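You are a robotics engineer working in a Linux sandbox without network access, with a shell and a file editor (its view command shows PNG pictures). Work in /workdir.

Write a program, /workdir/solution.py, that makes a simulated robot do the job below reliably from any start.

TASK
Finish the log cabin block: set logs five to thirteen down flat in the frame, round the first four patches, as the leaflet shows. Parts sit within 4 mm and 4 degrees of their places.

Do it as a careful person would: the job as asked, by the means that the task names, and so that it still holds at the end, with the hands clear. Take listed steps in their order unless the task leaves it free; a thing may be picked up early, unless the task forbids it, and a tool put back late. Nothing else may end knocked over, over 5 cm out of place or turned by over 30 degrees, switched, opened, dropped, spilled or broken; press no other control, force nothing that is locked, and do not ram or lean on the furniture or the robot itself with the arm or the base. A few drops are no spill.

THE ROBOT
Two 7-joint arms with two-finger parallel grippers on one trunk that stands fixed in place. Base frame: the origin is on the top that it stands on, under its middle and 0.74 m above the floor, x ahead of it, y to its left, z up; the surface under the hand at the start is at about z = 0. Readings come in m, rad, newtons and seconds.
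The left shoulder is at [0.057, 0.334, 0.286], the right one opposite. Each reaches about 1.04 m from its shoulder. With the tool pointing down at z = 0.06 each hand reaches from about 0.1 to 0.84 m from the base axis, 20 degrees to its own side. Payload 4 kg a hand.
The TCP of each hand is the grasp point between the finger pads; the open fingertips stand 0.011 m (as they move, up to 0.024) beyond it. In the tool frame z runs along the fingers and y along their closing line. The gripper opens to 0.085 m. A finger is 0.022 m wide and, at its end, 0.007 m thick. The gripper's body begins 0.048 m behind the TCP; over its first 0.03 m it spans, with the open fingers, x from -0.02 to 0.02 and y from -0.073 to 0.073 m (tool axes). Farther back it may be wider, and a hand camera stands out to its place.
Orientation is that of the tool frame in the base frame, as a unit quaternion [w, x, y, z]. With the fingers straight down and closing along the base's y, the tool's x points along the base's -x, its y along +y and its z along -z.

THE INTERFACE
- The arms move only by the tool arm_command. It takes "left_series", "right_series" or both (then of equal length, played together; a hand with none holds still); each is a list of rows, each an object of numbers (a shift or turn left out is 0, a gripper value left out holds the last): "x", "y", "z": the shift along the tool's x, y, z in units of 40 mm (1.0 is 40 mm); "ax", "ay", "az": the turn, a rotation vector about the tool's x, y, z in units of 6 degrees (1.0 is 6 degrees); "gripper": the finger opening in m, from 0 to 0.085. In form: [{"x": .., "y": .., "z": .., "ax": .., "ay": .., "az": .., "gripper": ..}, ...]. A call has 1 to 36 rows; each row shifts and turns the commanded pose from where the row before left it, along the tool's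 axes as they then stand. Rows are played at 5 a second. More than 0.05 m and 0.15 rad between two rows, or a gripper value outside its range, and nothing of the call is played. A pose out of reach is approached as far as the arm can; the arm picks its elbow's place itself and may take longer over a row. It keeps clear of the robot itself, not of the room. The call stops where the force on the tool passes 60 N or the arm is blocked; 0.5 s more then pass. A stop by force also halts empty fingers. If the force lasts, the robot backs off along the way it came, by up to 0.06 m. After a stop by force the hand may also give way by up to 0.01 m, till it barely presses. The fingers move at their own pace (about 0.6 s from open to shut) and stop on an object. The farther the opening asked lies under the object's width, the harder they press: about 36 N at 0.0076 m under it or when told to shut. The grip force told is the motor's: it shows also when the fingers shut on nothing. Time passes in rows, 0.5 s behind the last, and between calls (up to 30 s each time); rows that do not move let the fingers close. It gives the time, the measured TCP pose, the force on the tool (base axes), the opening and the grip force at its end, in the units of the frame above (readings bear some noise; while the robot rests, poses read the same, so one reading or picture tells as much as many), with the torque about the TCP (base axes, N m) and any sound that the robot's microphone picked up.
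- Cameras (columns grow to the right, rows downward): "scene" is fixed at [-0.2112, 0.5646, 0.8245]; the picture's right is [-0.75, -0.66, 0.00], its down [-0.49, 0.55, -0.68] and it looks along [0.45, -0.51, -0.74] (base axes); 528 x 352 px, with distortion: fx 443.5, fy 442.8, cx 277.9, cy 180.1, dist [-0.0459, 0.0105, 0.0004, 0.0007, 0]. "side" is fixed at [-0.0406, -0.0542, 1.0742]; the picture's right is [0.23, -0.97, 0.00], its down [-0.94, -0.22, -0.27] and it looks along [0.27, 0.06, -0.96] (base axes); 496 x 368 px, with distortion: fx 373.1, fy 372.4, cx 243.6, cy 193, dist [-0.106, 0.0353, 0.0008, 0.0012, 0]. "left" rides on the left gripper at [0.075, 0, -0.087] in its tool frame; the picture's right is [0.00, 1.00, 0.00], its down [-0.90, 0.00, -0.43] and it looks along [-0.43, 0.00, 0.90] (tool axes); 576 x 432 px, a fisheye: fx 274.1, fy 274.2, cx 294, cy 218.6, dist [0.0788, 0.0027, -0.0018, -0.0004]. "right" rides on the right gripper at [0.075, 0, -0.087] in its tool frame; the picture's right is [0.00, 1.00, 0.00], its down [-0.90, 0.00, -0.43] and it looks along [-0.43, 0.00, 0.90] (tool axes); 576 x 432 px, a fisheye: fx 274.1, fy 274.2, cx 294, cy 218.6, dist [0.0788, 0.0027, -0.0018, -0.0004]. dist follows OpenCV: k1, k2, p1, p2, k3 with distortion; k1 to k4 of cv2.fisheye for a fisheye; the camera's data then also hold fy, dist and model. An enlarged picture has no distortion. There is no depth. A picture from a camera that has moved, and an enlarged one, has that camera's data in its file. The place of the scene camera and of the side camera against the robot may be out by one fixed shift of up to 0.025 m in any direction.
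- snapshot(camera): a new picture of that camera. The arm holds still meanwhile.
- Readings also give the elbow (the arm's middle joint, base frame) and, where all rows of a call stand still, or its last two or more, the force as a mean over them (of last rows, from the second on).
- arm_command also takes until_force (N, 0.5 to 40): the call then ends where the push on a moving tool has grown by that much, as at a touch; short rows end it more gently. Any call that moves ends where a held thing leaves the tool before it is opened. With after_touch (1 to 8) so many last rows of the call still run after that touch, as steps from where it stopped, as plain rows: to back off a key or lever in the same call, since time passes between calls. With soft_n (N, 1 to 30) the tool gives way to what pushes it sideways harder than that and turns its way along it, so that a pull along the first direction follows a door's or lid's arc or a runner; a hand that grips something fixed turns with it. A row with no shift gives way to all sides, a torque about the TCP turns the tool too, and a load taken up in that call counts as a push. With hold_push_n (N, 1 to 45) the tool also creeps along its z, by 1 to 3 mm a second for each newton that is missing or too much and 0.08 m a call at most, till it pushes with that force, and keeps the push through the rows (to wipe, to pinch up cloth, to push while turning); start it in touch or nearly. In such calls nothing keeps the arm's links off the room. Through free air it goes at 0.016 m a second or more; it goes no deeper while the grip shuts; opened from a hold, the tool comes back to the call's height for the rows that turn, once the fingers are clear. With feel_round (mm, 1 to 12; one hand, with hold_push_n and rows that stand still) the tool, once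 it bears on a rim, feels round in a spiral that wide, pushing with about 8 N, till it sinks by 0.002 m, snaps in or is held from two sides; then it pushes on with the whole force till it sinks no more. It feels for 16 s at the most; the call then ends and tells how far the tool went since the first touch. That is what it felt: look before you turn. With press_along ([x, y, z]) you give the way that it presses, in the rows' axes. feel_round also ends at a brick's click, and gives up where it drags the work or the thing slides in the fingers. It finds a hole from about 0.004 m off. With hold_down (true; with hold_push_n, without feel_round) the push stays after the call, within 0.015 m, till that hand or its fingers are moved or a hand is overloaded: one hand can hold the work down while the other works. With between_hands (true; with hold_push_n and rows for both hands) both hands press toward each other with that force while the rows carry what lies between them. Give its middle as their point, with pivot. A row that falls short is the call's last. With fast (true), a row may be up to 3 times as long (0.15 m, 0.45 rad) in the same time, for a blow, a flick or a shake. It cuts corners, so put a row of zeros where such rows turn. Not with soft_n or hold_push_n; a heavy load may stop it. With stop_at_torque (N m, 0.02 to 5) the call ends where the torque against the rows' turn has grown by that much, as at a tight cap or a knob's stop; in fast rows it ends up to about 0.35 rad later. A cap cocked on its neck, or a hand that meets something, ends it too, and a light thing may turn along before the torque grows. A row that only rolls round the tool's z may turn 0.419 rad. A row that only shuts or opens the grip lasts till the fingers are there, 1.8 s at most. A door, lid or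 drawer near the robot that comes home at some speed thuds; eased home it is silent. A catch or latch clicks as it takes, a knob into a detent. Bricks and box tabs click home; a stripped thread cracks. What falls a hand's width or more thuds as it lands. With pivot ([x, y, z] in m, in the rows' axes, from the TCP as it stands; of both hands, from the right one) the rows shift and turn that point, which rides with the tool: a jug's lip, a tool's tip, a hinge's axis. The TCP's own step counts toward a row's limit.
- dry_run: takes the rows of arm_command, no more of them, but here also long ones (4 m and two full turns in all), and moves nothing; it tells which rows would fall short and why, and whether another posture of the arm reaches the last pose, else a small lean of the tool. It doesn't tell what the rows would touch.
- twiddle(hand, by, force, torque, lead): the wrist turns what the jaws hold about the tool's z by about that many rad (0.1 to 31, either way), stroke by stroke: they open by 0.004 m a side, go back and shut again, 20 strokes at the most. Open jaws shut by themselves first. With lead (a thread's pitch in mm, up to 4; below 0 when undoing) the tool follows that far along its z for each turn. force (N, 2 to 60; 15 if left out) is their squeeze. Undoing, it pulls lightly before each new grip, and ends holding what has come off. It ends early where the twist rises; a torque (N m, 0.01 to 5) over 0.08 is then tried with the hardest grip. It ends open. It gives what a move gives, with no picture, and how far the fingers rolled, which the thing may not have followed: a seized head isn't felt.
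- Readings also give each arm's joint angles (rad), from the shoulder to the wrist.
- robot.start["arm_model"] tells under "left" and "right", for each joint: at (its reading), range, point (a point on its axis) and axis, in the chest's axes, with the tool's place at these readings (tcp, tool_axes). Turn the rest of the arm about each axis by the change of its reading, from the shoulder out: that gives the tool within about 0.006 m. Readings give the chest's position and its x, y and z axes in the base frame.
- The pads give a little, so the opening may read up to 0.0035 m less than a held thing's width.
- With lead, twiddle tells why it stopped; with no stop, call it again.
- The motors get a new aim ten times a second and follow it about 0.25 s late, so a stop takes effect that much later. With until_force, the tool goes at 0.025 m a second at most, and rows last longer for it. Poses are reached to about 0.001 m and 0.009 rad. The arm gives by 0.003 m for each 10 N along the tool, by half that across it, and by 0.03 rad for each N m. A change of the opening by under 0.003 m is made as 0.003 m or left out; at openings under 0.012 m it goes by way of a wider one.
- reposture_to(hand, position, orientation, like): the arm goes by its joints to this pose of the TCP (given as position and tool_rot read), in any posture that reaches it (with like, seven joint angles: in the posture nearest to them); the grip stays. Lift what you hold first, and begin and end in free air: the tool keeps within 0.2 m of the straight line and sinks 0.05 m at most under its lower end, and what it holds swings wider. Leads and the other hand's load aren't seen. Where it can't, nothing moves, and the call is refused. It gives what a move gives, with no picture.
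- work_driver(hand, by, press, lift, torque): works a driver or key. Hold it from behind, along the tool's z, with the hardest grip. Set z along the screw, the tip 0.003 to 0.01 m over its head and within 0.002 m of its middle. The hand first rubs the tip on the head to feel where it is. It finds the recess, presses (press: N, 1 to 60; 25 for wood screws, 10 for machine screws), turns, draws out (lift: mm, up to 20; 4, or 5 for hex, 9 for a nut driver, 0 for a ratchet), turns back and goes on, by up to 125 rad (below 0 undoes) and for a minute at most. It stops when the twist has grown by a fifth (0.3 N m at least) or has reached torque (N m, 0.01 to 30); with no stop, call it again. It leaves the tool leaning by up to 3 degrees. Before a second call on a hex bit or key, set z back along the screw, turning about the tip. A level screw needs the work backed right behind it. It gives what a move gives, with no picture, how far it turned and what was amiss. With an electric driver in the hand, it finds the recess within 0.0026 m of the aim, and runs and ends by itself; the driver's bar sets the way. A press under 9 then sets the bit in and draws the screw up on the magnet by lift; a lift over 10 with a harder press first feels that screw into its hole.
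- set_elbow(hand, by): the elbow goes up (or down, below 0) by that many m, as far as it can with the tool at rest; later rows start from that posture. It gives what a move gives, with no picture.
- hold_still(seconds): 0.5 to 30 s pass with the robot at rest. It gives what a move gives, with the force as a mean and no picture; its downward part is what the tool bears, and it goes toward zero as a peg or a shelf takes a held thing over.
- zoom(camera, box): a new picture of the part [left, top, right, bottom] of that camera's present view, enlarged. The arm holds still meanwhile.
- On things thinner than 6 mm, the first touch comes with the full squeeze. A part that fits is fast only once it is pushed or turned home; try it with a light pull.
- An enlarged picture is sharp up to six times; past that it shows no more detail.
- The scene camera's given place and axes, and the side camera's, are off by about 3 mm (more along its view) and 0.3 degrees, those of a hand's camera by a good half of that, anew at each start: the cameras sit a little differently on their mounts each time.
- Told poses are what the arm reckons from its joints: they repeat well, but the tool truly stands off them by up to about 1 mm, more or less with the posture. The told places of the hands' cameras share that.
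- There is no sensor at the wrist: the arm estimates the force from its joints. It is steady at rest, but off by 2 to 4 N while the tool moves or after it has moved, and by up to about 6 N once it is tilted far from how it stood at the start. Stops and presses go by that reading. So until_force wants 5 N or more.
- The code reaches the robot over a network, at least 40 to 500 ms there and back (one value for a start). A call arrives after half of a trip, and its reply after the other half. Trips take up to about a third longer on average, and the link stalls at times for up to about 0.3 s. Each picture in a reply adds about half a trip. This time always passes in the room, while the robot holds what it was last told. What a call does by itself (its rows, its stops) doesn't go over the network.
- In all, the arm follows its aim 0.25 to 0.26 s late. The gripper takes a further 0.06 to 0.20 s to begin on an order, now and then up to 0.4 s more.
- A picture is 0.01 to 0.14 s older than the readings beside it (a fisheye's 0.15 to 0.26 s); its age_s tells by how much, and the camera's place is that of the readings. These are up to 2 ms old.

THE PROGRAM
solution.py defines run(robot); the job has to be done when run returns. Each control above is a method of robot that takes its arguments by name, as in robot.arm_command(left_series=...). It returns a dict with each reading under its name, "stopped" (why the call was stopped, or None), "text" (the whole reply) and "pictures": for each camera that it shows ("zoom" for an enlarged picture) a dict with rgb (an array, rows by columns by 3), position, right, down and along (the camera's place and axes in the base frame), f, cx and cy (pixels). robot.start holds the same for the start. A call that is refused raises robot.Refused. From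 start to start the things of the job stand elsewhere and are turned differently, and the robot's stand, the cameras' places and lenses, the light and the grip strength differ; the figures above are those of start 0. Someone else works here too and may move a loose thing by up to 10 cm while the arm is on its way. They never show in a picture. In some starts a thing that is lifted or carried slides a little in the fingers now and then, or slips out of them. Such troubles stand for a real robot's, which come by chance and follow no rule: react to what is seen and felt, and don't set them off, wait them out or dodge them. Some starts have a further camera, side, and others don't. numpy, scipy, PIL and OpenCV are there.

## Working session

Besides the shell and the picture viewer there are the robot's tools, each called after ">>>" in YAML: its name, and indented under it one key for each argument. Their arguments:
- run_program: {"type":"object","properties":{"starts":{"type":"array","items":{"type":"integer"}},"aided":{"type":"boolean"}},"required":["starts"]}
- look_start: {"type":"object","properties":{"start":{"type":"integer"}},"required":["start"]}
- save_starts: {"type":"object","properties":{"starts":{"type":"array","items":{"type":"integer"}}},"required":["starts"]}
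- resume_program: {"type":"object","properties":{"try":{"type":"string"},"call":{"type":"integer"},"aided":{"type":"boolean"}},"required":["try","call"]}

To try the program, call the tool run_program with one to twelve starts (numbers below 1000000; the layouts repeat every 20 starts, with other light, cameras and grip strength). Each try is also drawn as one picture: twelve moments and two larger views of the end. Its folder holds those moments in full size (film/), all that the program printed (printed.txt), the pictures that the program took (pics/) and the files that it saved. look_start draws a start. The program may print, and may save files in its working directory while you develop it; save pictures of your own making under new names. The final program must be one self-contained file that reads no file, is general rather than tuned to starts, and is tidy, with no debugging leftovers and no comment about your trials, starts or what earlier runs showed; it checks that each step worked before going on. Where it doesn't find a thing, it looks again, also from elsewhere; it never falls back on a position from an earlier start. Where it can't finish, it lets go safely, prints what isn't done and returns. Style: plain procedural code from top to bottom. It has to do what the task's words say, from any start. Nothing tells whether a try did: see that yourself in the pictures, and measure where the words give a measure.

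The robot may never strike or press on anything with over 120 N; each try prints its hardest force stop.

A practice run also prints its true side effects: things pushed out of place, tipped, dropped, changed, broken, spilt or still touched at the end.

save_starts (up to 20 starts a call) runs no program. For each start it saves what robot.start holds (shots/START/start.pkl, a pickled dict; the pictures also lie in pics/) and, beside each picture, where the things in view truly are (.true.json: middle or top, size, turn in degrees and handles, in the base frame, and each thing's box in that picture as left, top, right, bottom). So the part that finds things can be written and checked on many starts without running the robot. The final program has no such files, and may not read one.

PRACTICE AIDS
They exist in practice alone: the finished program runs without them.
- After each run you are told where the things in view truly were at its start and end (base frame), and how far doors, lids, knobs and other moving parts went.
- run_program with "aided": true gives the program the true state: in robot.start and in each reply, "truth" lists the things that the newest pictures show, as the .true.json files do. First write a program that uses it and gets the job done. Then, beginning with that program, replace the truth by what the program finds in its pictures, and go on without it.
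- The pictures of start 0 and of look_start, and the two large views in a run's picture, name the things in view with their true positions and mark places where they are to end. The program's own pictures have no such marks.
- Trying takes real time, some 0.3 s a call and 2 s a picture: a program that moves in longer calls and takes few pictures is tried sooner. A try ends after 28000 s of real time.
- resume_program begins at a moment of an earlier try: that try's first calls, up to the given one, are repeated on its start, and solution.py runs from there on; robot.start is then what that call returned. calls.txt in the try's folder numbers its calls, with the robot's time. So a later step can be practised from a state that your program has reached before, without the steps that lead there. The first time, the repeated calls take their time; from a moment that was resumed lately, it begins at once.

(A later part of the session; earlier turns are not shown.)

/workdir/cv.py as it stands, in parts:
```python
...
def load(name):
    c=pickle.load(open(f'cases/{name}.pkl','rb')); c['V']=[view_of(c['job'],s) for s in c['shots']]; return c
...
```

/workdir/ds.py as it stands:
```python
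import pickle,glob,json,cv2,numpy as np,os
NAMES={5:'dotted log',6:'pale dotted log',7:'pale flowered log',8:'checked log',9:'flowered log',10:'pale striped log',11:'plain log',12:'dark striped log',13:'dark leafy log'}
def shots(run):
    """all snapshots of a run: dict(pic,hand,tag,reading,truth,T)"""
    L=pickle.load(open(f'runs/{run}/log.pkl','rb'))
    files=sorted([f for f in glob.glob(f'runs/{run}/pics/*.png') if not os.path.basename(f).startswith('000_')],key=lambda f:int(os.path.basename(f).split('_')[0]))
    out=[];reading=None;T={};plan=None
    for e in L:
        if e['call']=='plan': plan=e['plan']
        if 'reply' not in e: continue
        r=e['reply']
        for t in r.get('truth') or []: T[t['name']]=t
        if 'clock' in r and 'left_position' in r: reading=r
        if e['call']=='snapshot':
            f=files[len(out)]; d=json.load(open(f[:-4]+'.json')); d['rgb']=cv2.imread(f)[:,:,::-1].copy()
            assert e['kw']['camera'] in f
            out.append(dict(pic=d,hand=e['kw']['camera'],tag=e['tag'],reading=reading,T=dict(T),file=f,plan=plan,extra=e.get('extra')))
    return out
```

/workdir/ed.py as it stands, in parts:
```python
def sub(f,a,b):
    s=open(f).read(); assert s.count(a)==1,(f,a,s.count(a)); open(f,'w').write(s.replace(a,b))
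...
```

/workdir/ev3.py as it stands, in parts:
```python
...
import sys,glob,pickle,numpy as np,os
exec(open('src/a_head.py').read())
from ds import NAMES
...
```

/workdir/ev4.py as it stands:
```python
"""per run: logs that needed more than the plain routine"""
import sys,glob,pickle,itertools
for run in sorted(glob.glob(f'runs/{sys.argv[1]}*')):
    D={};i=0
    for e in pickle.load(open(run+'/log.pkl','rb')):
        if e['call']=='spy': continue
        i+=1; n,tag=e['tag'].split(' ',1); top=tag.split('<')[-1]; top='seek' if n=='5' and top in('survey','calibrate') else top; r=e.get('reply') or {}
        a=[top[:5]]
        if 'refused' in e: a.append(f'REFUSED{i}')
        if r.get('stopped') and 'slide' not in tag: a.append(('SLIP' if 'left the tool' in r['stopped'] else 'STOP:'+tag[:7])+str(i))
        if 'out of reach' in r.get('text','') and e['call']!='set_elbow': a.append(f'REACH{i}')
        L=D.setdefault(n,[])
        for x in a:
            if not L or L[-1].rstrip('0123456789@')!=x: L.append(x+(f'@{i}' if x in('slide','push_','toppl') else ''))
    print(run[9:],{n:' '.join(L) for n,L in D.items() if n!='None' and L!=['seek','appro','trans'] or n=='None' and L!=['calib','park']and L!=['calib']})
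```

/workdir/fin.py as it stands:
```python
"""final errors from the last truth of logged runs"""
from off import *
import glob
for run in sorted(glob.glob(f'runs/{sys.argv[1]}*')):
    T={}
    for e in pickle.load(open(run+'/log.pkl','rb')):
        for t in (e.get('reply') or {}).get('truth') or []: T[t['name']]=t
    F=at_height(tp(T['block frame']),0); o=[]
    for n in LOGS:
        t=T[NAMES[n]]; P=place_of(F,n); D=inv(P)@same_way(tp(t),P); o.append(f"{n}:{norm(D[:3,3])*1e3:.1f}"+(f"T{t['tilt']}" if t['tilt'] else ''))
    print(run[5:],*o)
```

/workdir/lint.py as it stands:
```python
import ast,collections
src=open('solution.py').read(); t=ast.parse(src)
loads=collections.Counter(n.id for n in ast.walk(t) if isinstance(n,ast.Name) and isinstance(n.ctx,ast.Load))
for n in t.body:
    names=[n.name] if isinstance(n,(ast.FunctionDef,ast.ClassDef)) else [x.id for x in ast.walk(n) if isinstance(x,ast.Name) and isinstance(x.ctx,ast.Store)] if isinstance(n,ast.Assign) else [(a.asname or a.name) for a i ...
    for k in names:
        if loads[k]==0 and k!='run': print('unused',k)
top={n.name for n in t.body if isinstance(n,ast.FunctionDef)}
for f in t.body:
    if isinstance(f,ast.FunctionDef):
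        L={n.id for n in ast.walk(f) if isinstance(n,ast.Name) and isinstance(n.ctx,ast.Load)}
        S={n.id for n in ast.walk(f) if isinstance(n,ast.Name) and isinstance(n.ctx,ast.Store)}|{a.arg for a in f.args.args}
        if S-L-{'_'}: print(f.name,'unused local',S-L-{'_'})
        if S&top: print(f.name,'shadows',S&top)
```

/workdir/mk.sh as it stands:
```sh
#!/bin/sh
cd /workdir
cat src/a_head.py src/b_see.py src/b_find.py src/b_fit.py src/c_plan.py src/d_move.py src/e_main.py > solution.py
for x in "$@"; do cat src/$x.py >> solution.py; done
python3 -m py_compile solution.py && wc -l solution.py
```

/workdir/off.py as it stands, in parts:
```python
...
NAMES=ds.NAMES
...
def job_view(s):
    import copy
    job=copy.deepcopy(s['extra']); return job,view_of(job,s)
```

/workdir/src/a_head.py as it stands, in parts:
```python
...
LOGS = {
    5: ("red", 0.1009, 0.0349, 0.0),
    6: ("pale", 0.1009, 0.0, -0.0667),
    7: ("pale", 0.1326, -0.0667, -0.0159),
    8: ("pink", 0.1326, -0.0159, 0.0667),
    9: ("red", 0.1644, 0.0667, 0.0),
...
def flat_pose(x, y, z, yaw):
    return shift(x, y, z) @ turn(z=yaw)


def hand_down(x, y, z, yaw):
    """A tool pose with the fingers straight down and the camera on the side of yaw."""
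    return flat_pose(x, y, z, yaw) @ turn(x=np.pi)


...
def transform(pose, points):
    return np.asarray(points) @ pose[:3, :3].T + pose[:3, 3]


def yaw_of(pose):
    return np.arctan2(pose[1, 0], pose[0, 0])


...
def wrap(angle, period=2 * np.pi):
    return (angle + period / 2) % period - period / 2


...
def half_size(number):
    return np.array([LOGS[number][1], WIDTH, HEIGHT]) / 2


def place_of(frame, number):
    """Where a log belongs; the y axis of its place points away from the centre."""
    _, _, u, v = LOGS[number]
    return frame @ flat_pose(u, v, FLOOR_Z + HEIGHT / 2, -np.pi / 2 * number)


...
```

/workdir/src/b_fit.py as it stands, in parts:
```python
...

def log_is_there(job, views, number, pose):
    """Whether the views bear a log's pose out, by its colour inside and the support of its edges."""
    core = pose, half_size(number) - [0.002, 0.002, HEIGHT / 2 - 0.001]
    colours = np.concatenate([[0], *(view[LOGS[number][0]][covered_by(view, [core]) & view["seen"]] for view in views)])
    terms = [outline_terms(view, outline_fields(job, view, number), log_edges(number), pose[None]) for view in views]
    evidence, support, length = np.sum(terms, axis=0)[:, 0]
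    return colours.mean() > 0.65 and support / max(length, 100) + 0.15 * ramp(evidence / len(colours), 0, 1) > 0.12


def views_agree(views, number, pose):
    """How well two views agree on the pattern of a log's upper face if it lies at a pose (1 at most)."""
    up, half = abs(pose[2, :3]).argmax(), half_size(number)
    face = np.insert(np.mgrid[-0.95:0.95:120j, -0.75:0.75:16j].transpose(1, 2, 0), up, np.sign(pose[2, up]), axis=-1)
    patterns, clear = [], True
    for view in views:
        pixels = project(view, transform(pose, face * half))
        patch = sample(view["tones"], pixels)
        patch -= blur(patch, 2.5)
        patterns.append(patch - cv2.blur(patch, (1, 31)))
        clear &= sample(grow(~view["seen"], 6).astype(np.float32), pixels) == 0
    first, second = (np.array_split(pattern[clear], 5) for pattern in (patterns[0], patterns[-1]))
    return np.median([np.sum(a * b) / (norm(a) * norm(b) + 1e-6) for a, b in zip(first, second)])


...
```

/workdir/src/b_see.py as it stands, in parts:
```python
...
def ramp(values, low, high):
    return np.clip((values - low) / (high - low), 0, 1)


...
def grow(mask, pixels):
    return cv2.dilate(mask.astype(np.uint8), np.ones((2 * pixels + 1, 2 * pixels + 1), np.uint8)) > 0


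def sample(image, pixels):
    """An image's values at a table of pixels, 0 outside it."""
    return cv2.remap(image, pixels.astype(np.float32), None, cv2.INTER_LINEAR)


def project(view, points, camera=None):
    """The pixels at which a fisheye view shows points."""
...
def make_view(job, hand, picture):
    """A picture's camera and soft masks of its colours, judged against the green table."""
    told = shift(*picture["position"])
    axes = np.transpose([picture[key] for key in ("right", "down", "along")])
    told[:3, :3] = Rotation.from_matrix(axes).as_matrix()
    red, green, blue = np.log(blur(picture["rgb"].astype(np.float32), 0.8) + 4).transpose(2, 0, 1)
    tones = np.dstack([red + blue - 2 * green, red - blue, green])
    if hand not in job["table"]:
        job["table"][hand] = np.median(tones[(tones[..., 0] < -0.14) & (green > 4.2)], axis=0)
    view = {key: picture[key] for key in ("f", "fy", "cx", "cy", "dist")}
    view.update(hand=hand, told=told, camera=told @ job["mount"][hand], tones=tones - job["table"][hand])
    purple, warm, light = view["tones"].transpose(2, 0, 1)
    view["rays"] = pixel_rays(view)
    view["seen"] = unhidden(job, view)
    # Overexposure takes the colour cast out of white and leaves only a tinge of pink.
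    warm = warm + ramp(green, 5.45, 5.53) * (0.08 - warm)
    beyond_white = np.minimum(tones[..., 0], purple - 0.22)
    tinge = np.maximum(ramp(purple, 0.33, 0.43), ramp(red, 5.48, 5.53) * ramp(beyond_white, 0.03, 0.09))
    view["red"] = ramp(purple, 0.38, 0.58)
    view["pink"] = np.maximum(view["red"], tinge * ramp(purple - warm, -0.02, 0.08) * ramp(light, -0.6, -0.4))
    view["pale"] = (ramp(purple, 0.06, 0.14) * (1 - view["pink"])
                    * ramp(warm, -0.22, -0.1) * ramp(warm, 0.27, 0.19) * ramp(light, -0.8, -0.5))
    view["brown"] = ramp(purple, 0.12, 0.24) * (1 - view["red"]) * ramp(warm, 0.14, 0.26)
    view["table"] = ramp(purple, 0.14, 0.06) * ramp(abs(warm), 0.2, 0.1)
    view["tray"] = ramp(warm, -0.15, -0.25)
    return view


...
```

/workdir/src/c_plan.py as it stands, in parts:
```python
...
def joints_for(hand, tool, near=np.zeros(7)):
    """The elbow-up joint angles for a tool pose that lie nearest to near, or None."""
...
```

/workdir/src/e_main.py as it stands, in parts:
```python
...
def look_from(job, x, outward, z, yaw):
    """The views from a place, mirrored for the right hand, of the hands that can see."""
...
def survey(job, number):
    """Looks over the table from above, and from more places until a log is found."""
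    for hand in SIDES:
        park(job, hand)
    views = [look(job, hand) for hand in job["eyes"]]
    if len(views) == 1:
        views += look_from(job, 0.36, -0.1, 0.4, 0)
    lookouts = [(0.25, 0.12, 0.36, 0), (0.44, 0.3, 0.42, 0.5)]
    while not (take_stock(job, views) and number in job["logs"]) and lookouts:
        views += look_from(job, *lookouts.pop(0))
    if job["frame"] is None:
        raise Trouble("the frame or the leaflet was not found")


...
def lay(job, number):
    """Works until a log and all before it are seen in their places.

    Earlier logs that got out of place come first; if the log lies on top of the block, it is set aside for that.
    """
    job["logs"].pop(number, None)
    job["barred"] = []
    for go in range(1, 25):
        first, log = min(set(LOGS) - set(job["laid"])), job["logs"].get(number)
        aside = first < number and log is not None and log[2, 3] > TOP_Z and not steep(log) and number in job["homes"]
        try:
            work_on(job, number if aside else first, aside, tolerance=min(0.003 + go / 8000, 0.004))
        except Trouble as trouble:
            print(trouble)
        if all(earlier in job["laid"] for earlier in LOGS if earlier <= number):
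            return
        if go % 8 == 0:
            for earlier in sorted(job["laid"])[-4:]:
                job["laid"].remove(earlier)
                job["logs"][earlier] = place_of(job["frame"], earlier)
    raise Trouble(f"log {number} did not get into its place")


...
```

```bash
cd /workdir && cat ed.py && python3 - <<'E'
from ed import *
sub(B,'''    view["tray"] = ramp(warm, -0.15, -0.25)
''','''    view["tray"] = ramp(warm, -0.15, -0.25)
    view["print"] = cv2.morphologyEx(green, cv2.MORPH_BLACKHAT, np.ones((7, 7), np.uint8)) * ~grow(~view["seen"], 6)
''')
sub(F,'''def log_is_there(job, views, number, pose):
    """Whether the views bear a log's pose out, by its colour inside and the support of its edges."""
''','''def upper_face(number, pose):
    """A table of points on a log's upper face."""
    up = abs(pose[2, :3]).argmax()
    face = np.insert(np.mgrid[-0.95:0.95:120j, -0.75:0.75:16j].transpose(1, 2, 0), up, np.sign(pose[2, up]), axis=-1)
    return transform(pose, face * half_size(number))


def log_is_there(job, views, number, pose):
    """Whether the views bear a log's pose out, by its colour inside and the support of its edges.

    The frame's bare floor differs from a pale log by the dark print on it.
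    """
    printed = [sample(view["print"], project(view, upper_face(number, pose)[3:-3, 1:-1])) > 0.24 for view in views]
    if LOGS[number][0] == "pale" and np.mean(printed) > 0.01:
        return False
''')
sub(F,'''    up, half = abs(pose[2, :3]).argmax(), half_size(number)
    face = np.insert(np.mgrid[-0.95:0.95:120j, -0.75:0.75:16j].transpose(1, 2, 0), up, np.sign(pose[2, up]), axis=-1)
    patterns, clear = [], True
    for view in views:
        pixels = project(view, transform(pose, face * half))
''','''    patterns, clear = [], True
    for view in views:
        pixels = project(view, upper_face(number, pose))
''')
sub(M,'''look_from(job, 0.36, -0.1, 0.4, 0)''','''look_from(job, 0.36, -0.1, 0.4, np.pi / 2)''')
sub(M,'''            for earlier in sorted(job["laid"])[-4:]:
                job["laid"].remove(earlier)''','''            for earlier in [laid for laid in job["laid"] if laid >= number - 4]:
                job["laid"].remove(earlier)''')
E
cat > t56.py <<'E'
from off import *
import glob,os
from multiprocessing import Pool
def one(run):
    out=[]
    S=ds.shots(run); L=pickle.load(open(f'runs/{run}/log.pkl','rb'))
    k=-1; T={}; tag=''
    for e in L:
        if e['call']!='spy':
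            tag=e['tag']
            for t in (e.get('reply') or {}).get('truth') or []: T[t['name']]=t
        if e['call']=='snapshot': k+=1
        if e['call']=='spy' and e['tag']=='log_is_there' and e['result'] and LOGS[e['args'][0]][0]=='pale' and S[k].get('extra'):
            n,pose=e['args'][:2]; ks=[k-1,k] if 'inspect' in tag else [k]
            V=[job_view(S[j])[1] for j in ks]
            t=T[NAMES[n]]; d=norm(pose[:3,3]-t['centre'])
            P=np.array([sample(view["print"], project(view, upper_face(n, pose)[3:-3, 1:-1])) for view in V])
            out.append((run,k,n,round(d*1e3),np.mean(P>0.24),np.percentile(P,99)))
    return out
if __name__=='__main__':
    print(joints_for('right',hand_down(0.36,0.1,0.4,-np.pi/2)),joints_for('left',hand_down(0.36,-0.1,0.4,np.pi/2)))
    runs=[r[5:] for r in sorted(glob.glob('runs/0[12]*')) if os.path.exists(r+'/log.pkl') and r[5:8]>='015']
    R=sum(Pool(2).map(one,runs,1),[])
    for r in sorted(R,key=lambda r:-r[4]-r[5]/100)[:18]: print(*r)
E
timeout 570 python3 t56.py
```

```text
def sub(f,a,b):
    s=open(f).read(); assert s.count(a)==1,(f,a,s.count(a)); open(f,'w').write(s.replace(a,b))
def between(f,a,b,new):
    s=open(f).read(); i=s.index(a); j=s.index(b,i) if b else len(s); open(f,'w').write(s[:i]+new+s[j:])
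A,B,Fi,F,C,D,M=[f'src/{x}.py' for x in('a_head','b_see','b_find','b_fit','c_plan','d_move','e_main')]
[ 0.96  0.54  0.    0.83  0.    1.77 -2.53] [ 0.96  0.54  0.    0.83  0.    1.77 -2.53]multiprocessing.pool.RemoteTraceback: 
"""
Traceback (most recent call last):
  File "/workdir/t56.py", line 6, in one
    S=ds.shots(run); L=pickle.load(open(f'runs/{run}/log.pkl','rb'))
  File "/workdir/ds.py", line 16, in shots
    assert e['kw']['camera'] in f
           ^^^^^^^^^^^^^^^^^^^^^^
AssertionError
"""

The above exception was the direct cause of the following exception:

Traceback (most recent call last):
  File "/workdir/t56.py", line 23, in <module>
    R=sum(Pool(2).map(one,runs,1),[])
          ~~~~~~~~~~~^^^^^^^^^^^^
AssertionError
```

```bash
cd /workdir && sed -i "s/ and r\[5:8\]>='015'\]/ and r[5:8]>='015' and r[5:8] not in('016','017','018')]/" t56.py && timeout 570 python3 t56.py
```

```text
[ 0.96  0.54  0.    0.83  0.    1.77 -2.53] [ 0.96  0.54  0.    0.83  0.    1.77 -2.53]
029_start82 75 10 372 0.05043859649122807 0.45187026
029_start82 59 10 372 0.041979949874686714 0.46505824
029_start82 91 10 372 0.039160401002506263 0.42189434
029_start82 57 10 373 0.03195488721804511 0.38442102
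029_start82 61 10 382 0.03226817042606516 0.32653108
029_start82 77 10 382 0.02882205513784461 0.42664987
029_start82 73 10 373 0.022869674185463658 0.4644332
029_start82 55 10 376 0.020989974937343357 0.40012017
029_start82 89 10 375 0.016917293233082706 0.39685795
022_start77 21 6 2 0.0 0.15876037
023_start80 21 6 2 0.0 0.15285687
021_start66 34 6 1 0.0 0.15108246
023_start78 21 6 1 0.0 0.14446704
029_start209 15 6 0 0.0 0.1425323
022_start74 21 6 1 0.0 0.13924809
022_start75 21 6 0 0.0 0.13690586
023_start79 21 6 0 0.0 0.13650474
022_start73 21 6 1 0.0 0.13634469
```

```bash
cd /workdir && sed -i 's/np.mean(printed) > 0.01:/np.mean(printed) > 0.006:/' src/b_fit.py && ./mk.sh && python3 lint.py && ./mk.sh x_log x_blind
```

```text
1418 solution.py
1465 solution.py
```

>>> run_program:
  starts: [82,95]
  aided: true

```text
start 82: the program ran to its end; ended at 1097 s after 491 calls; force stops 0; side effects: none; picture: runs/030_start82/film.png
truly, at the start (base frame, m): block frame middle [0.32, -0.023, 0.017], turned -86.0 degrees; pale flowered log middle [0.082, 0.142, 0.008], turned -126.0 degrees; dark striped log middle [0.275, 0.244, 0.016], turned 88.0 degrees; dotted log middle [0.349, 0.266, 0.016], turned -89.0 degrees; pale striped log middle [0.603, 0.308, 0.008], turned 111.0 degrees; checked log middle [0.413, 0.226, 0.016], turned 75.0 degrees; flowered log middle [0.233, -0.369, 0.016], turned -71.0 degrees; pale dotted log middle [0.3, -0.331, 0.016], turned -89.0 degrees; dark leafy log middle [0.362, -0.337, 0.016], turned -88.0 degrees; plain log middle [0.424, -0.327, 0.016], turned -90.0 degrees; blue log tray middle [0.349, 0.27, 0.006], turned -90.0 degrees; log cabin leaflet middle [0.629, -0.03, 0.133], turned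 -90.0 degrees; teal log tray middle [0.331, -0.334, 0.006], turned -88.0 degrees
truly, at the end (base frame, m): block frame middle [0.32, -0.023, 0.017], turned -86.0 degrees; pale flowered log middle [0.299, 0.042, 0.026], turned -176.0 degrees; dark striped log middle [0.417, 0.001, 0.026], turned 94.0 degrees; dotted log middle [0.322, -0.058, 0.026], turned -176.0 degrees; pale striped log middle [0.222, -0.03, 0.026], turned 94.0 degrees; checked log middle [0.385, -0.003, 0.026], turned 94.0 degrees; flowered log middle [0.325, -0.089, 0.026], turned 4.0 degrees; pale dotted log middle [0.254, -0.028, 0.026], turned -85.0 degrees; dark leafy log middle [0.327, -0.122, 0.026], turned 4.0 degrees; plain log middle [0.297, 0.074, 0.026], turned 5.0 degrees
log 5 was moved
log 10 is not where it was
real 1291

start 95: the program ran to its end; ended at 1104 s after 450 calls; force stops 0; side effects: none; picture: runs/030_start95/film.png
truly, at the start (base frame, m): block frame middle [0.311, -0.122, 0.017], turned -92.0 degrees; pale flowered log middle [0.087, 0.197, 0.008], turned -103.0 degrees; dark striped log middle [0.287, 0.174, 0.016], turned -91.0 degrees; dotted log middle [0.349, 0.166, 0.016], turned -90.0 degrees; pale striped log middle [0.411, 0.174, 0.016], turned -92.0 degrees; checked log middle [0.573, 0.14, 0.008], turned -18.0 degrees; flowered log middle [0.236, -0.449, 0.016], turned -80.0 degrees; pale dotted log middle [0.296, -0.432, 0.016], turned -83.0 degrees; dark leafy log middle [0.359, -0.431, 0.016], turned -81.0 degrees; plain log middle [0.419, -0.415, 0.016], turned -84.0 degrees; log cabin leaflet middle [0.63, -0.121, 0.133], turned -91.0 degrees; teal log tray middle [0.328, -0.432, 0.006], turned -82.0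 degrees; blue log tray middle [0.349, 0.17, 0.006], turned -90.0 degrees
truly, at the end (base frame, m): block frame middle [0.311, -0.122, 0.017], turned -92.0 degrees; pale flowered log middle [0.297, -0.055, 0.026], turned 178.0 degrees; dark striped log middle [0.41, -0.109, 0.026], turned -92.0 degrees; dotted log middle [0.309, -0.157, 0.026], turned 178.0 degrees; pale striped log middle [0.213, -0.119, 0.026], turned -92.0 degrees; checked log middle [0.378, -0.109, 0.026], turned -92.0 degrees; flowered log middle [0.308, -0.188, 0.026], turned -2.0 degrees; pale dotted log middle [0.244, -0.12, 0.026], turned -92.0 degrees; dark leafy log middle [0.308, -0.221, 0.026], turned -2.0 degrees; plain log middle [0.299, -0.024, 0.026], turned -2.0 degrees
log 6 was moved
real 1274
```

```bash
cd /workdir && python3 fin.py 030 && python3 ev4.py 030; cp -r src src_bak5; ./mk.sh && python3 lint.py && md5sum solution.py && awk 'length>120' solution.py | wc -l
```

```text
030_start82 5:0.5 6:0.6 7:0.6 8:0.7 9:0.6 10:0.2 11:0.3 12:1.3 13:0.9
030_start95 5:0.8 6:0.5 7:0.5 8:0.6 9:0.9 10:0.6 11:1.0 12:0.6 13:0.8
start82 {'5': 'seek appro trans appro trans', '10': 'seek appro trans STOP:let_go<275 trans appro seek appro trans'}
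start95 {'6': 'seek appro trans appro trans', '8': 'seek appro trans STOP:let_go<201 trans appro trans'}
1418 solution.py
4bbac1d703f7611751f0aebf9741f8ab  solution.py
0
```

>>> run_program:
  starts: [400,401,402,403,404,405,406,407,408,409]

```text
start 400: the program ran to its end; ended at 830 s after 413 calls; force stops 0; side effects: none; picture: runs/031_start400/film.png
truly, at the start (base frame, m): block frame middle [0.314, 0.064, 0.017], turned -88.0 degrees; pale flowered log middle [0.225, 0.366, 0.016], turned -88.0 degrees; dark striped log middle [0.287, 0.374, 0.016], turned -91.0 degrees; dotted log middle [0.349, 0.366, 0.016], turned -90.0 degrees; pale striped log middle [0.412, 0.338, 0.016], turned -85.0 degrees; checked log middle [0.475, 0.412, 0.016], turned 97.0 degrees; flowered log middle [0.194, -0.281, 0.016], turned 105.0 degrees; pale dotted log middle [0.292, -0.276, 0.016], turned -76.0 degrees; dark leafy log middle [0.354, -0.268, 0.016], turned -74.0 degrees; plain log middle [0.412, -0.243, 0.016], turned -77.0 degrees; log cabin leaflet middle [0.633, 0.015, 0.133], turned -90.0 degrees; blue log tray middle [0.349, 0.37, 0.006], turned -90.0 degrees; teal log tray middle [0.323, -0.272, 0.006], turned -75.0 degrees
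truly, at the end (base frame, m): block frame middle [0.314, 0.064, 0.017], turned -88.0 degrees; pale flowered log middle [0.296, 0.13, 0.026], turned -178.0 degrees; dark striped log middle [0.411, 0.084, 0.026], turned -88.0 degrees; dotted log middle [0.315, 0.03, 0.026], turned -178.0 degrees; pale striped log middle [0.217, 0.06, 0.026], turned -88.0 degrees; checked log middle [0.38, 0.082, 0.026], turned 92.0 degrees; flowered log middle [0.317, -0.002, 0.026], turned -178.0 degrees; pale dotted log middle [0.248, 0.062, 0.026], turned -88.0 degrees; dark leafy log middle [0.317, -0.034, 0.026], turned 2.0 degrees; plain log middle [0.295, 0.162, 0.026], turned 2.0 degrees
log 9 was moved

start 401: the program ran to its end; ended at 733 s after 373 calls; force stops 0; side effects: none; picture: runs/031_start401/film.png
truly, at the start (base frame, m): block frame middle [0.351, -0.048, 0.017], turned -90.0 degrees; pale flowered log middle [0.13, 0.019, 0.008], turned -131.0 degrees; dark striped log middle [0.256, 0.294, 0.016], turned -91.0 degrees; dotted log middle [0.339, 0.227, 0.016], turned 86.0 degrees; pale striped log middle [0.411, 0.274, 0.016], turned -92.0 degrees; checked log middle [0.473, 0.266, 0.016], turned -89.0 degrees; flowered log middle [0.253, -0.343, 0.016], turned -86.0 degrees; pale dotted log middle [0.315, -0.332, 0.016], turned -89.0 degrees; dark leafy log middle [0.377, -0.338, 0.016], turned -87.0 degrees; plain log middle [0.438, -0.327, 0.016], turned -90.0 degrees; blue log tray middle [0.349, 0.27, 0.006], turned -90.0 degrees; log cabin leaflet middle [0.634, -0.002, 0.133], turned -90.0 degrees; teal log tray middle [0.346, -0.335, 0.006], turned -88.0 degrees
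truly, at the end (base frame, m): block frame middle [0.351, -0.048, 0.017], turned -90.0 degrees; pale flowered log middle [0.336, 0.019, 0.026], turned 180.0 degrees; dark striped log middle [0.449, -0.033, 0.026], turned -90.0 degrees; dotted log middle [0.351, -0.083, 0.026], turned -1.0 degrees; pale striped log middle [0.253, -0.048, 0.026], turned -90.0 degrees; checked log middle [0.418, -0.033, 0.026], turned -91.0 degrees; flowered log middle [0.351, -0.114, 0.026], turned 0.0 degrees; pale dotted log middle [0.285, -0.048, 0.026], turned -90.0 degrees; dark leafy log middle [0.351, -0.147, 0.026], turned 0.0 degrees; plain log middle [0.336, 0.051, 0.026], turned 0.0 degrees

start 402: the program ran to its end; ended at 807 s after 380 calls; force stops 0; side effects: none; picture: runs/031_start402/film.png
truly, at the start (base frame, m): block frame middle [0.32, -0.023, 0.017], turned -86.0 degrees; pale flowered log middle [0.082, 0.142, 0.008], turned -126.0 degrees; dark striped log middle [0.275, 0.244, 0.016], turned 88.0 degrees; dotted log middle [0.349, 0.266, 0.016], turned -89.0 degrees; pale striped log middle [0.603, 0.308, 0.008], turned 111.0 degrees; checked log middle [0.413, 0.226, 0.016], turned 75.0 degrees; flowered log middle [0.233, -0.369, 0.016], turned -71.0 degrees; pale dotted log middle [0.3, -0.331, 0.016], turned -89.0 degrees; dark leafy log middle [0.362, -0.337, 0.016], turned -88.0 degrees; plain log middle [0.424, -0.327, 0.016], turned -90.0 degrees; blue log tray middle [0.349, 0.27, 0.006], turned -90.0 degrees; log cabin leaflet middle [0.629, -0.03, 0.133], turned -90.0 degrees; teal log tray middle [0.331, -0.334, 0.006], turned -88.0 degrees
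truly, at the end (base frame, m): block frame middle [0.32, -0.023, 0.017], turned -86.0 degrees; pale flowered log middle [0.299, 0.042, 0.026], turned -176.0 degrees; dark striped log middle [0.417, 0.0, 0.026], turned 95.0 degrees; dotted log middle [0.323, -0.057, 0.026], turned -176.0 degrees; pale striped log middle [0.222, -0.03, 0.026], turned 94.0 degrees; checked log middle [0.385, -0.003, 0.026], turned 95.0 degrees; flowered log middle [0.324, -0.09, 0.026], turned 4.0 degrees; pale dotted log middle [0.254, -0.028, 0.026], turned -86.0 degrees; dark leafy log middle [0.327, -0.121, 0.026], turned 4.0 degrees; plain log middle [0.297, 0.074, 0.026], turned 4.0 degrees

start 403: the program ran to its end; ended at 759 s after 374 calls; force stops 0; side effects: none; picture: runs/031_start403/film.png
truly, at the start (base frame, m): block frame middle [0.289, 0.105, 0.017], turned -90.0 degrees; pale flowered log middle [0.095, 0.133, 0.008], turned 109.0 degrees; dark striped log middle [0.237, 0.424, 0.016], turned -91.0 degrees; dotted log middle [0.299, 0.416, 0.016], turned -89.0 degrees; pale striped log middle [0.361, 0.424, 0.016], turned -92.0 degrees; checked log middle [0.423, 0.416, 0.016], turned -89.0 degrees; flowered log middle [0.199, -0.209, 0.016], turned -91.0 degrees; pale dotted log middle [0.262, -0.204, 0.016], turned -93.0 degrees; dark leafy log middle [0.323, -0.214, 0.016], turned -92.0 degrees; plain log middle [0.385, -0.209, 0.016], turned -94.0 degrees; log cabin leaflet middle [0.588, 0.106, 0.133], turned -90.0 degrees; blue log tray middle [0.299, 0.42, 0.006], turned -90.0 degrees; teal log tray middle [0.292, -0.209, 0.006], turned -92.0 degrees
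truly, at the end (base frame, m): block frame middle [0.289, 0.105, 0.017], turned -90.0 degrees; pale flowered log middle [0.273, 0.171, 0.026], turned 180.0 degrees; dark striped log middle [0.388, 0.119, 0.026], turned -90.0 degrees; dotted log middle [0.289, 0.069, 0.026], turned 180.0 degrees; pale striped log middle [0.191, 0.106, 0.026], turned -91.0 degrees; checked log middle [0.355, 0.119, 0.026], turned -90.0 degrees; flowered log middle [0.288, 0.038, 0.026], turned -1.0 degrees; pale dotted log middle [0.222, 0.105, 0.026], turned -90.0 degrees; dark leafy log middle [0.288, 0.006, 0.026], turned -1.0 degrees; plain log middle [0.274, 0.203, 0.026], turned 0.0 degrees

start 404: the program ran to its end; ended at 885 s after 394 calls; force stops 0; side effects: none; picture: runs/031_start404/film.png
truly, at the start (base frame, m): block frame middle [0.325, -0.027, 0.017], turned 90.0 degrees; pale flowered log middle [0.028, 0.156, 0.008], turned 102.0 degrees; dark striped log middle [0.287, 0.274, 0.016], turned -91.0 degrees; dotted log middle [0.359, 0.253, 0.016], turned 89.0 degrees; pale striped log middle [0.411, 0.274, 0.016], turned -92.0 degrees; checked log middle [0.473, 0.266, 0.016], turned -89.0 degrees; flowered log middle [0.082, -0.152, 0.008], turned -100.0 degrees; pale dotted log middle [0.318, -0.326, 0.016], turned -91.0 degrees; dark leafy log middle [0.38, -0.334, 0.016], turned -89.0 degrees; plain log middle [0.459, -0.306, 0.016], turned 87.0 degrees; teal log tray middle [0.349, -0.33, 0.006], turned -90.0 degrees; log cabin leaflet middle [0.636, -0.04, 0.133], turned -91.0 degrees; blue log tray middle [0.349, 0.27, 0.006], turned -90.0 degrees
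truly, at the end (base frame, m): block frame middle [0.325, -0.027, 0.017], turned 90.0 degrees; pale flowered log middle [0.341, -0.094, 0.026], turned -1.0 degrees; dark striped log middle [0.226, -0.042, 0.026], turned -91.0 degrees; dotted log middle [0.325, 0.008, 0.026], turned -1.0 degrees; pale striped log middle [0.423, -0.028, 0.026], turned -91.0 degrees; checked log middle [0.259, -0.043, 0.026], turned -91.0 degrees; flowered log middle [0.325, 0.04, 0.026], turned -1.0 degrees; pale dotted log middle [0.391, -0.028, 0.026], turned -90.0 degrees; dark leafy log middle [0.326, 0.072, 0.026], turned 0.0 degrees; plain log middle [0.339, -0.126, 0.026], turned 180.0 degrees

start 405: the program ran to its end; ended at 827 s after 411 calls; force stops 0; side effects: none; picture: runs/031_start405/film.png
truly, at the start (base frame, m): block frame middle [0.318, -0.05, 0.017], turned -90.0 degrees; pale flowered log middle [0.223, 0.252, 0.016], turned -90.0 degrees; dark striped log middle [0.285, 0.258, 0.016], turned -93.0 degrees; dotted log middle [0.347, 0.248, 0.016], turned -91.0 degrees; pale striped log middle [0.409, 0.254, 0.016], turned -94.0 degrees; checked log middle [0.471, 0.244, 0.016], turned -91.0 degrees; flowered log middle [0.236, -0.368, 0.016], turned 81.0 degrees; pale dotted log middle [0.313, -0.273, 0.016], turned 94.0 degrees; dark leafy log middle [0.38, -0.334, 0.016], turned -90.0 degrees; plain log middle [0.442, -0.326, 0.016], turned -92.0 degrees; teal log tray middle [0.349, -0.33, 0.006], turned -90.0 degrees; log cabin leaflet middle [0.629, -0.007, 0.133], turned -88.0 degrees; blue log tray middle [0.347, 0.252, 0.006], turned -92.0 degrees
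truly, at the end (base frame, m): block frame middle [0.318, -0.05, 0.017], turned -90.0 degrees; pale flowered log middle [0.303, 0.016, 0.026], turned -180.0 degrees; dark striped log middle [0.417, -0.033, 0.026], turned -90.0 degrees; dotted log middle [0.319, -0.086, 0.026], turned -179.0 degrees; pale striped log middle [0.22, -0.051, 0.026], turned -89.0 degrees; checked log middle [0.385, -0.034, 0.026], turned -90.0 degrees; flowered log middle [0.319, -0.118, 0.026], turned -180.0 degrees; pale dotted log middle [0.252, -0.051, 0.026], turned 90.0 degrees; dark leafy log middle [0.319, -0.149, 0.026], turned 0.0 degrees; plain log middle [0.301, 0.048, 0.026], turned 0.0 degrees
log 5 was moved

start 406: the program ran to its end; ended at 870 s after 392 calls; force stops 0; side effects: none; picture: runs/031_start406/film.png
truly, at the start (base frame, m): block frame middle [0.258, 0.068, 0.017], turned -97.0 degrees; pale flowered log middle [0.175, 0.366, 0.016], turned -88.0 degrees; dark striped log middle [0.237, 0.374, 0.016], turned -91.0 degrees; dotted log middle [0.299, 0.366, 0.016], turned -90.0 degrees; pale striped log middle [0.361, 0.374, 0.016], turned -92.0 degrees; checked log middle [0.566, 0.387, 0.008], turned 130.0 degrees; flowered log middle [0.19, -0.257, 0.016], turned -85.0 degrees; pale dotted log middle [0.251, -0.245, 0.016], turned -87.0 degrees; dark leafy log middle [0.314, -0.248, 0.016], turned -86.0 degrees; plain log middle [0.375, -0.236, 0.016], turned -88.0 degrees; log cabin leaflet middle [0.576, 0.062, 0.133], turned -88.0 degrees; blue log tray middle [0.299, 0.37, 0.006], turned -90.0 degrees; teal log tray middle [0.282, -0.247, 0.006], turned -86.0 degrees
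truly, at the end (base frame, m): block frame middle [0.258, 0.068, 0.017], turned -97.0 degrees; pale flowered log middle [0.25, 0.136, 0.026], turned 173.0 degrees; dark striped log middle [0.358, 0.072, 0.026], turned -97.0 degrees; dotted log middle [0.254, 0.034, 0.026], turned 173.0 degrees; pale striped log middle [0.16, 0.079, 0.026], turned -97.0 degrees; checked log middle [0.325, 0.076, 0.026], turned 83.0 degrees; flowered log middle [0.249, 0.002, 0.026], turned -7.0 degrees; pale dotted log middle [0.192, 0.076, 0.026], turned -97.0 degrees; dark leafy log middle [0.247, -0.029, 0.026], turned -7.0 degrees; plain log middle [0.253, 0.168, 0.026], turned -7.0 degrees
log 6 was pushed out of its place

start 407: the program ran to its end; ended at 840 s after 394 calls; force stops 0; side effects: none; picture: runs/031_start407/film.png
truly, at the start (base frame, m): block frame middle [0.3, 0.014, 0.017], turned -95.0 degrees; pale flowered log middle [0.086, 0.198, 0.008], turned -112.0 degrees; dark striped log middle [0.237, 0.324, 0.016], turned -91.0 degrees; dotted log middle [0.293, 0.274, 0.016], turned 102.0 degrees; pale striped log middle [0.361, 0.324, 0.016], turned -92.0 degrees; checked log middle [0.6, 0.357, 0.008], turned 103.0 degrees; flowered log middle [0.198, -0.331, 0.016], turned -89.0 degrees; pale dotted log middle [0.261, -0.324, 0.016], turned -91.0 degrees; dark leafy log middle [0.322, -0.332, 0.016], turned -90.0 degrees; plain log middle [0.385, -0.325, 0.016], turned -92.0 degrees; log cabin leaflet middle [0.576, 0.038, 0.133], turned -87.0 degrees; blue log tray middle [0.299, 0.32, 0.006], turned -90.0 degrees; teal log tray middle [0.292, -0.328, 0.006], turned -90.0 degrees
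truly, at the end (base frame, m): block frame middle [0.3, 0.014, 0.017], turned -95.0 degrees; pale flowered log middle [0.289, 0.081, 0.026], turned 175.0 degrees; dark striped log middle [0.4, 0.022, 0.026], turned -95.0 degrees; dotted log middle [0.296, -0.02, 0.026], turned -5.0 degrees; pale striped log middle [0.202, 0.022, 0.026], turned -95.0 degrees; checked log middle [0.367, 0.023, 0.026], turned 85.0 degrees; flowered log middle [0.294, -0.052, 0.026], turned -6.0 degrees; pale dotted log middle [0.233, 0.02, 0.026], turned -95.0 degrees; dark leafy log middle [0.291, -0.084, 0.026], turned -5.0 degrees; plain log middle [0.293, 0.114, 0.026], turned -5.0 degrees
log 8 did not come up

start 408: the program ran to its end; ended at 819 s after 412 calls; force stops 0; side effects: none; picture: runs/031_start408/film.png
truly, at the start (base frame, m): block frame middle [0.348, 0.071, 0.017], turned -96.0 degrees; pale flowered log middle [0.134, 0.218, 0.008], turned 71.0 degrees; dark striped log middle [0.287, 0.374, 0.016], turned -91.0 degrees; dotted log middle [0.349, 0.366, 0.016], turned -89.0 degrees; pale striped log middle [0.411, 0.374, 0.016], turned -92.0 degrees; checked log middle [0.618, 0.386, 0.008], turned -124.0 degrees; flowered log middle [0.239, -0.241, 0.016], turned -88.0 degrees; pale dotted log middle [0.289, -0.273, 0.016], turned 96.0 degrees; dark leafy log middle [0.363, -0.239, 0.016], turned -89.0 degrees; plain log middle [0.425, -0.231, 0.016], turned -91.0 degrees; log cabin leaflet middle [0.63, 0.047, 0.133], turned -90.0 degrees; blue log tray middle [0.349, 0.37, 0.006], turned -90.0 degrees; teal log tray middle [0.332, -0.236, 0.006], turned -89.0 degrees
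truly, at the end (base frame, m): block frame middle [0.348, 0.071, 0.017], turned -96.0 degrees; pale flowered log middle [0.34, 0.139, 0.026], turned -6.0 degrees; dark striped log middle [0.448, 0.076, 0.026], turned -96.0 degrees; dotted log middle [0.345, 0.036, 0.026], turned 174.0 degrees; pale striped log middle [0.251, 0.081, 0.026], turned -97.0 degrees; checked log middle [0.416, 0.08, 0.026], turned -96.0 degrees; flowered log middle [0.341, 0.005, 0.026], turned -6.0 degrees; pale dotted log middle [0.282, 0.078, 0.026], turned 84.0 degrees; dark leafy log middle [0.337, -0.027, 0.026], turned -6.0 degrees; plain log middle [0.343, 0.17, 0.026], turned -6.0 degrees
log 13 did not get to its place
log 13 did not come up

start 409: the program ran to its end; ended at 823 s after 400 calls; force stops 0; side effects: none; picture: runs/031_start409/film.png
truly, at the start (base frame, m): block frame middle [0.277, 0.12, 0.017], turned -3.0 degrees; pale flowered log middle [0.156, 0.434, 0.016], turned -86.0 degrees; dark striped log middle [0.218, 0.445, 0.016], turned -88.0 degrees; dotted log middle [0.28, 0.44, 0.016], turned -87.0 degrees; pale striped log middle [0.448, 0.158, 0.008], turned -90.0 degrees; checked log middle [0.404, 0.445, 0.016], turned -86.0 degrees; flowered log middle [0.467, -0.201, 0.008], turned -94.0 degrees; pale dotted log middle [0.258, -0.165, 0.016], turned -91.0 degrees; dark leafy log middle [0.32, -0.172, 0.016], turned -89.0 degrees; plain log middle [0.382, -0.164, 0.016], turned -92.0 degrees; log cabin leaflet middle [0.582, 0.138, 0.133], turned -91.0 degrees; blue log tray middle [0.28, 0.444, 0.006], turned -87.0 degrees; teal log tray middle [0.289, -0.168, 0.006], turned -90.0 degrees
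truly, at the end (base frame, m): block frame middle [0.277, 0.12, 0.017], turned -3.0 degrees; pale flowered log middle [0.21, 0.108, 0.026], turned 87.0 degrees; dark striped log middle [0.267, 0.219, 0.026], turned 177.0 degrees; dotted log middle [0.311, 0.118, 0.026], turned -93.0 degrees; pale striped log middle [0.271, 0.022, 0.026], turned 176.0 degrees; checked log middle [0.266, 0.187, 0.026], turned 176.0 degrees; flowered log middle [0.343, 0.115, 0.026], turned -94.0 degrees; pale dotted log middle [0.272, 0.054, 0.026], turned -4.0 degrees; dark leafy log middle [0.375, 0.113, 0.026], turned -93.0 degrees; plain log middle [0.178, 0.11, 0.026], turned -94.0 degrees
```

```bash
cd /workdir && cat > chk.py <<'E'
"""lines: start, frame x y yaw, then x y yaw of logs 7 12 5 10 8 9 6 13 11 (mm, degrees)"""
import sys
exec(open('src/a_head.py').read())
for line in sys.stdin:
    v=list(map(float,line.replace('|',' ').split()))
    if not v: continue
    assert len(v)==31,len(v)
    P=[flat_pose(v[i]/1e3,v[i+1]/1e3,0,np.radians(v[i+2])) for i in range(1,31,3)]
    e={}
    for n,p in zip((7,12,5,10,8,9,6,13,11),P[1:]):
        D=inv(place_of(P[0],n))@p; e[n]=norm(D[:2,3])*1e3,abs(np.degrees(wrap(yaw_of(D),np.pi)))
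    print(int(v[0]),'worst %.1f mm %.0f deg |'%tuple(np.max(list(e.values()),axis=0)),*[f'{n}:{e[n][0]:.1f}' for n in LOGS])
E
python3 chk.py <<'E'
400 314 64 -88|296 130 -178|411 84 -88|315 30 -178|217 60 -88|380 82 92|317 -2 -178|248 62 -88|317 -34 2|295 162 2
401 351 -48 -90|336 19 180|449 -33 -90|351 -83 -1|253 -48 -90|418 -33 -91|351 -114 0|285 -48 -90|351 -147 0|336 51 0
402 320 -23 -86|299 42 -176|417 0 95|323 -57 -176|222 -30 94|385 -3 95|324 -90 4|254 -28 -86|327 -121 4|297 74 4
403 289 105 -90|273 171 180|388 119 -90|289 69 180|191 106 -91|355 119 -90|288 38 -1|222 105 -90|288 6 -1|274 203 0
404 325 -27 90|341 -94 -1|226 -42 -91|325 8 -1|423 -28 -91|259 -43 -91|325 40 -1|391 -28 -90|326 72 0|339 -126 180
405 318 -50 -90|303 16 -180|417 -33 -90|319 -86 -179|220 -51 -89|385 -34 -90|319 -118 -180|252 -51 90|319 -149 0|301 48 0
406 258 68 -97|250 136 173|358 72 -97|254 34 173|160 79 -97|325 76 83|249 2 -7|192 76 -97|247 -29 -7|253 168 -7
407 300 14 -95|289 81 175|400 22 -95|296 -20 -5|202 22 -95|367 23 85|294 -52 -6|233 20 -95|291 -84 -5|293 114 -5
408 348 71 -96|340 139 -6|448 76 -96|345 36 174|251 81 -97|416 80 -96|341 5 -6|282 78 84|337 -27 -6|343 170 -6
409 277 120 -3|210 108 87|267 219 177|311 118 -93|271 22 176|266 187 176|343 115 -94|272 54 -4|375 113 -93|178 110 -94
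E
ls runs/031_start407 runs/031_start407/film; python3 - <<'E'
import cv2,numpy as np
ims=[]
for s in range(400,410):
    im=cv2.imread(f'/workdir/runs/031_start{s}/film.png'); t=im[400:600,960:1280]; t=cv2.resize(t,None,fx=1.25,fy=1.25); cv2.putText(t,str(s),(300,20),0,0.7,(0,255,255),2); ims.append(t)
ims+= [ims[0]*0]*2
cv2.imwrite('/workdir/v/a.png',np.vstack([np.hstack(ims[i:i+4]) for i in range(0,12,4)]))
E
```

```text
400 worst 1.5 mm 0 deg | 5:0.9 6:0.7 7:0.2 8:0.2 9:0.9 10:1.5 11:0.4 12:1.0 13:0.6
401 worst 1.1 mm 1 deg | 5:0.1 6:0.7 7:0.9 8:0.9 9:0.7 10:0.4 11:1.1 12:1.0 13:0.6
402 worst 1.0 mm 1 deg | 5:1.0 6:0.6 7:0.6 8:0.7 9:0.8 10:0.2 11:0.3 12:0.3 13:0.2
403 worst 2.0 mm 1 deg | 5:1.1 6:0.3 7:0.7 8:2.0 9:1.0 10:1.1 11:1.0 12:2.0 13:1.2
404 worst 2.0 mm 1 deg | 5:0.1 6:1.2 7:0.3 8:0.7 9:0.3 10:1.1 11:2.0 12:1.1 13:1.2
405 worst 1.6 mm 1 deg | 5:1.5 6:1.2 7:1.1 8:0.3 9:1.6 10:1.1 11:1.2 12:1.3 13:1.2
406 worst 1.3 mm 0 deg | 5:0.7 6:0.2 7:0.4 8:1.2 9:0.9 10:1.0 11:1.3 12:0.4 13:1.2
407 worst 1.3 mm 1 deg | 5:1.2 6:0.6 7:1.3 8:1.3 9:0.5 10:0.6 11:0.6 12:0.9 13:0.4
408 worst 0.9 mm 1 deg | 5:0.7 6:0.3 7:0.8 8:0.2 9:0.3 10:0.9 11:0.7 12:0.7 13:0.7
409 worst 1.9 mm 1 deg | 5:0.9 6:1.6 7:0.6 8:1.5 9:1.6 10:0.9 11:0.7 12:0.7 13:1.9
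runs/031_start407:
calls.txt
film
film.png
pics
printed.txt
solution.py

runs/031_start407/film:
00_0s.png
01_61s.png
02_102s.png
03_131s.png
04_179s.png
05_235s.png
06_306s.png
07_383s.png
08_478s.png
09_567s.png
10_717s.png
11_840s.png
```

View /workdir/runs/031_start408/film.png

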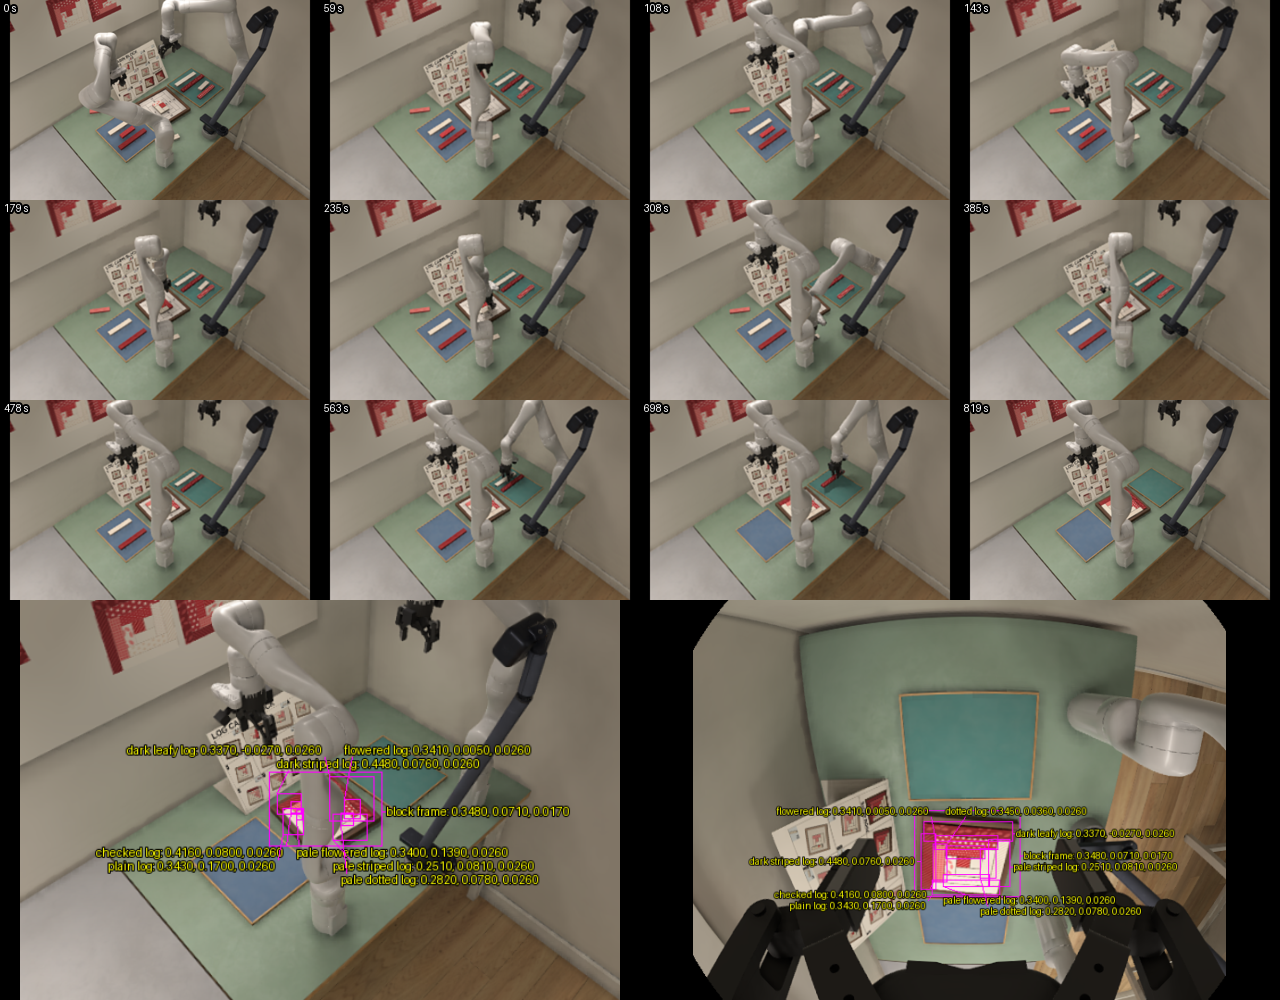

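```bash
cd /workdir && head -5 runs/031_start407/calls.txt | cut -c1-300; for s in 400 401 402 403 404 405 406 407 408 409; do echo $s; grep -i -E "stop|left the|refus" runs/031_start$s/calls.txt | cut -c1-260 | head -8; done; python3 - <<'E'
import cv2,numpy as np,glob,os
ims=[]
for s in range(400,410):
    f=sorted(glob.glob(f'/workdir/runs/031_start{s}/pics/*.png'),key=lambda f:int(os.path.basename(f).split('_')[0]))[-1]
    t=cv2.resize(cv2.imread(f),None,fx=0.66,fy=0.66,interpolation=cv2.INTER_AREA); cv2.putText(t,str(s),(10,270),0,0.7,(0,255,255),2); ims.append(t)
ims+= [ims[0]*0]*2
cv2.imwrite('/workdir/v/a.png',np.vstack([np.hstack(ims[i:i+4]) for i in range(0,12,4)]))
E
```

```text
1 12.7 s reposture_to
2 13.6 s arm_command
3 26.3 s reposture_to
4 27.2 s arm_command
5 28.4 s hold_still
400
401
402
403
404
405
406
407
408
409
```

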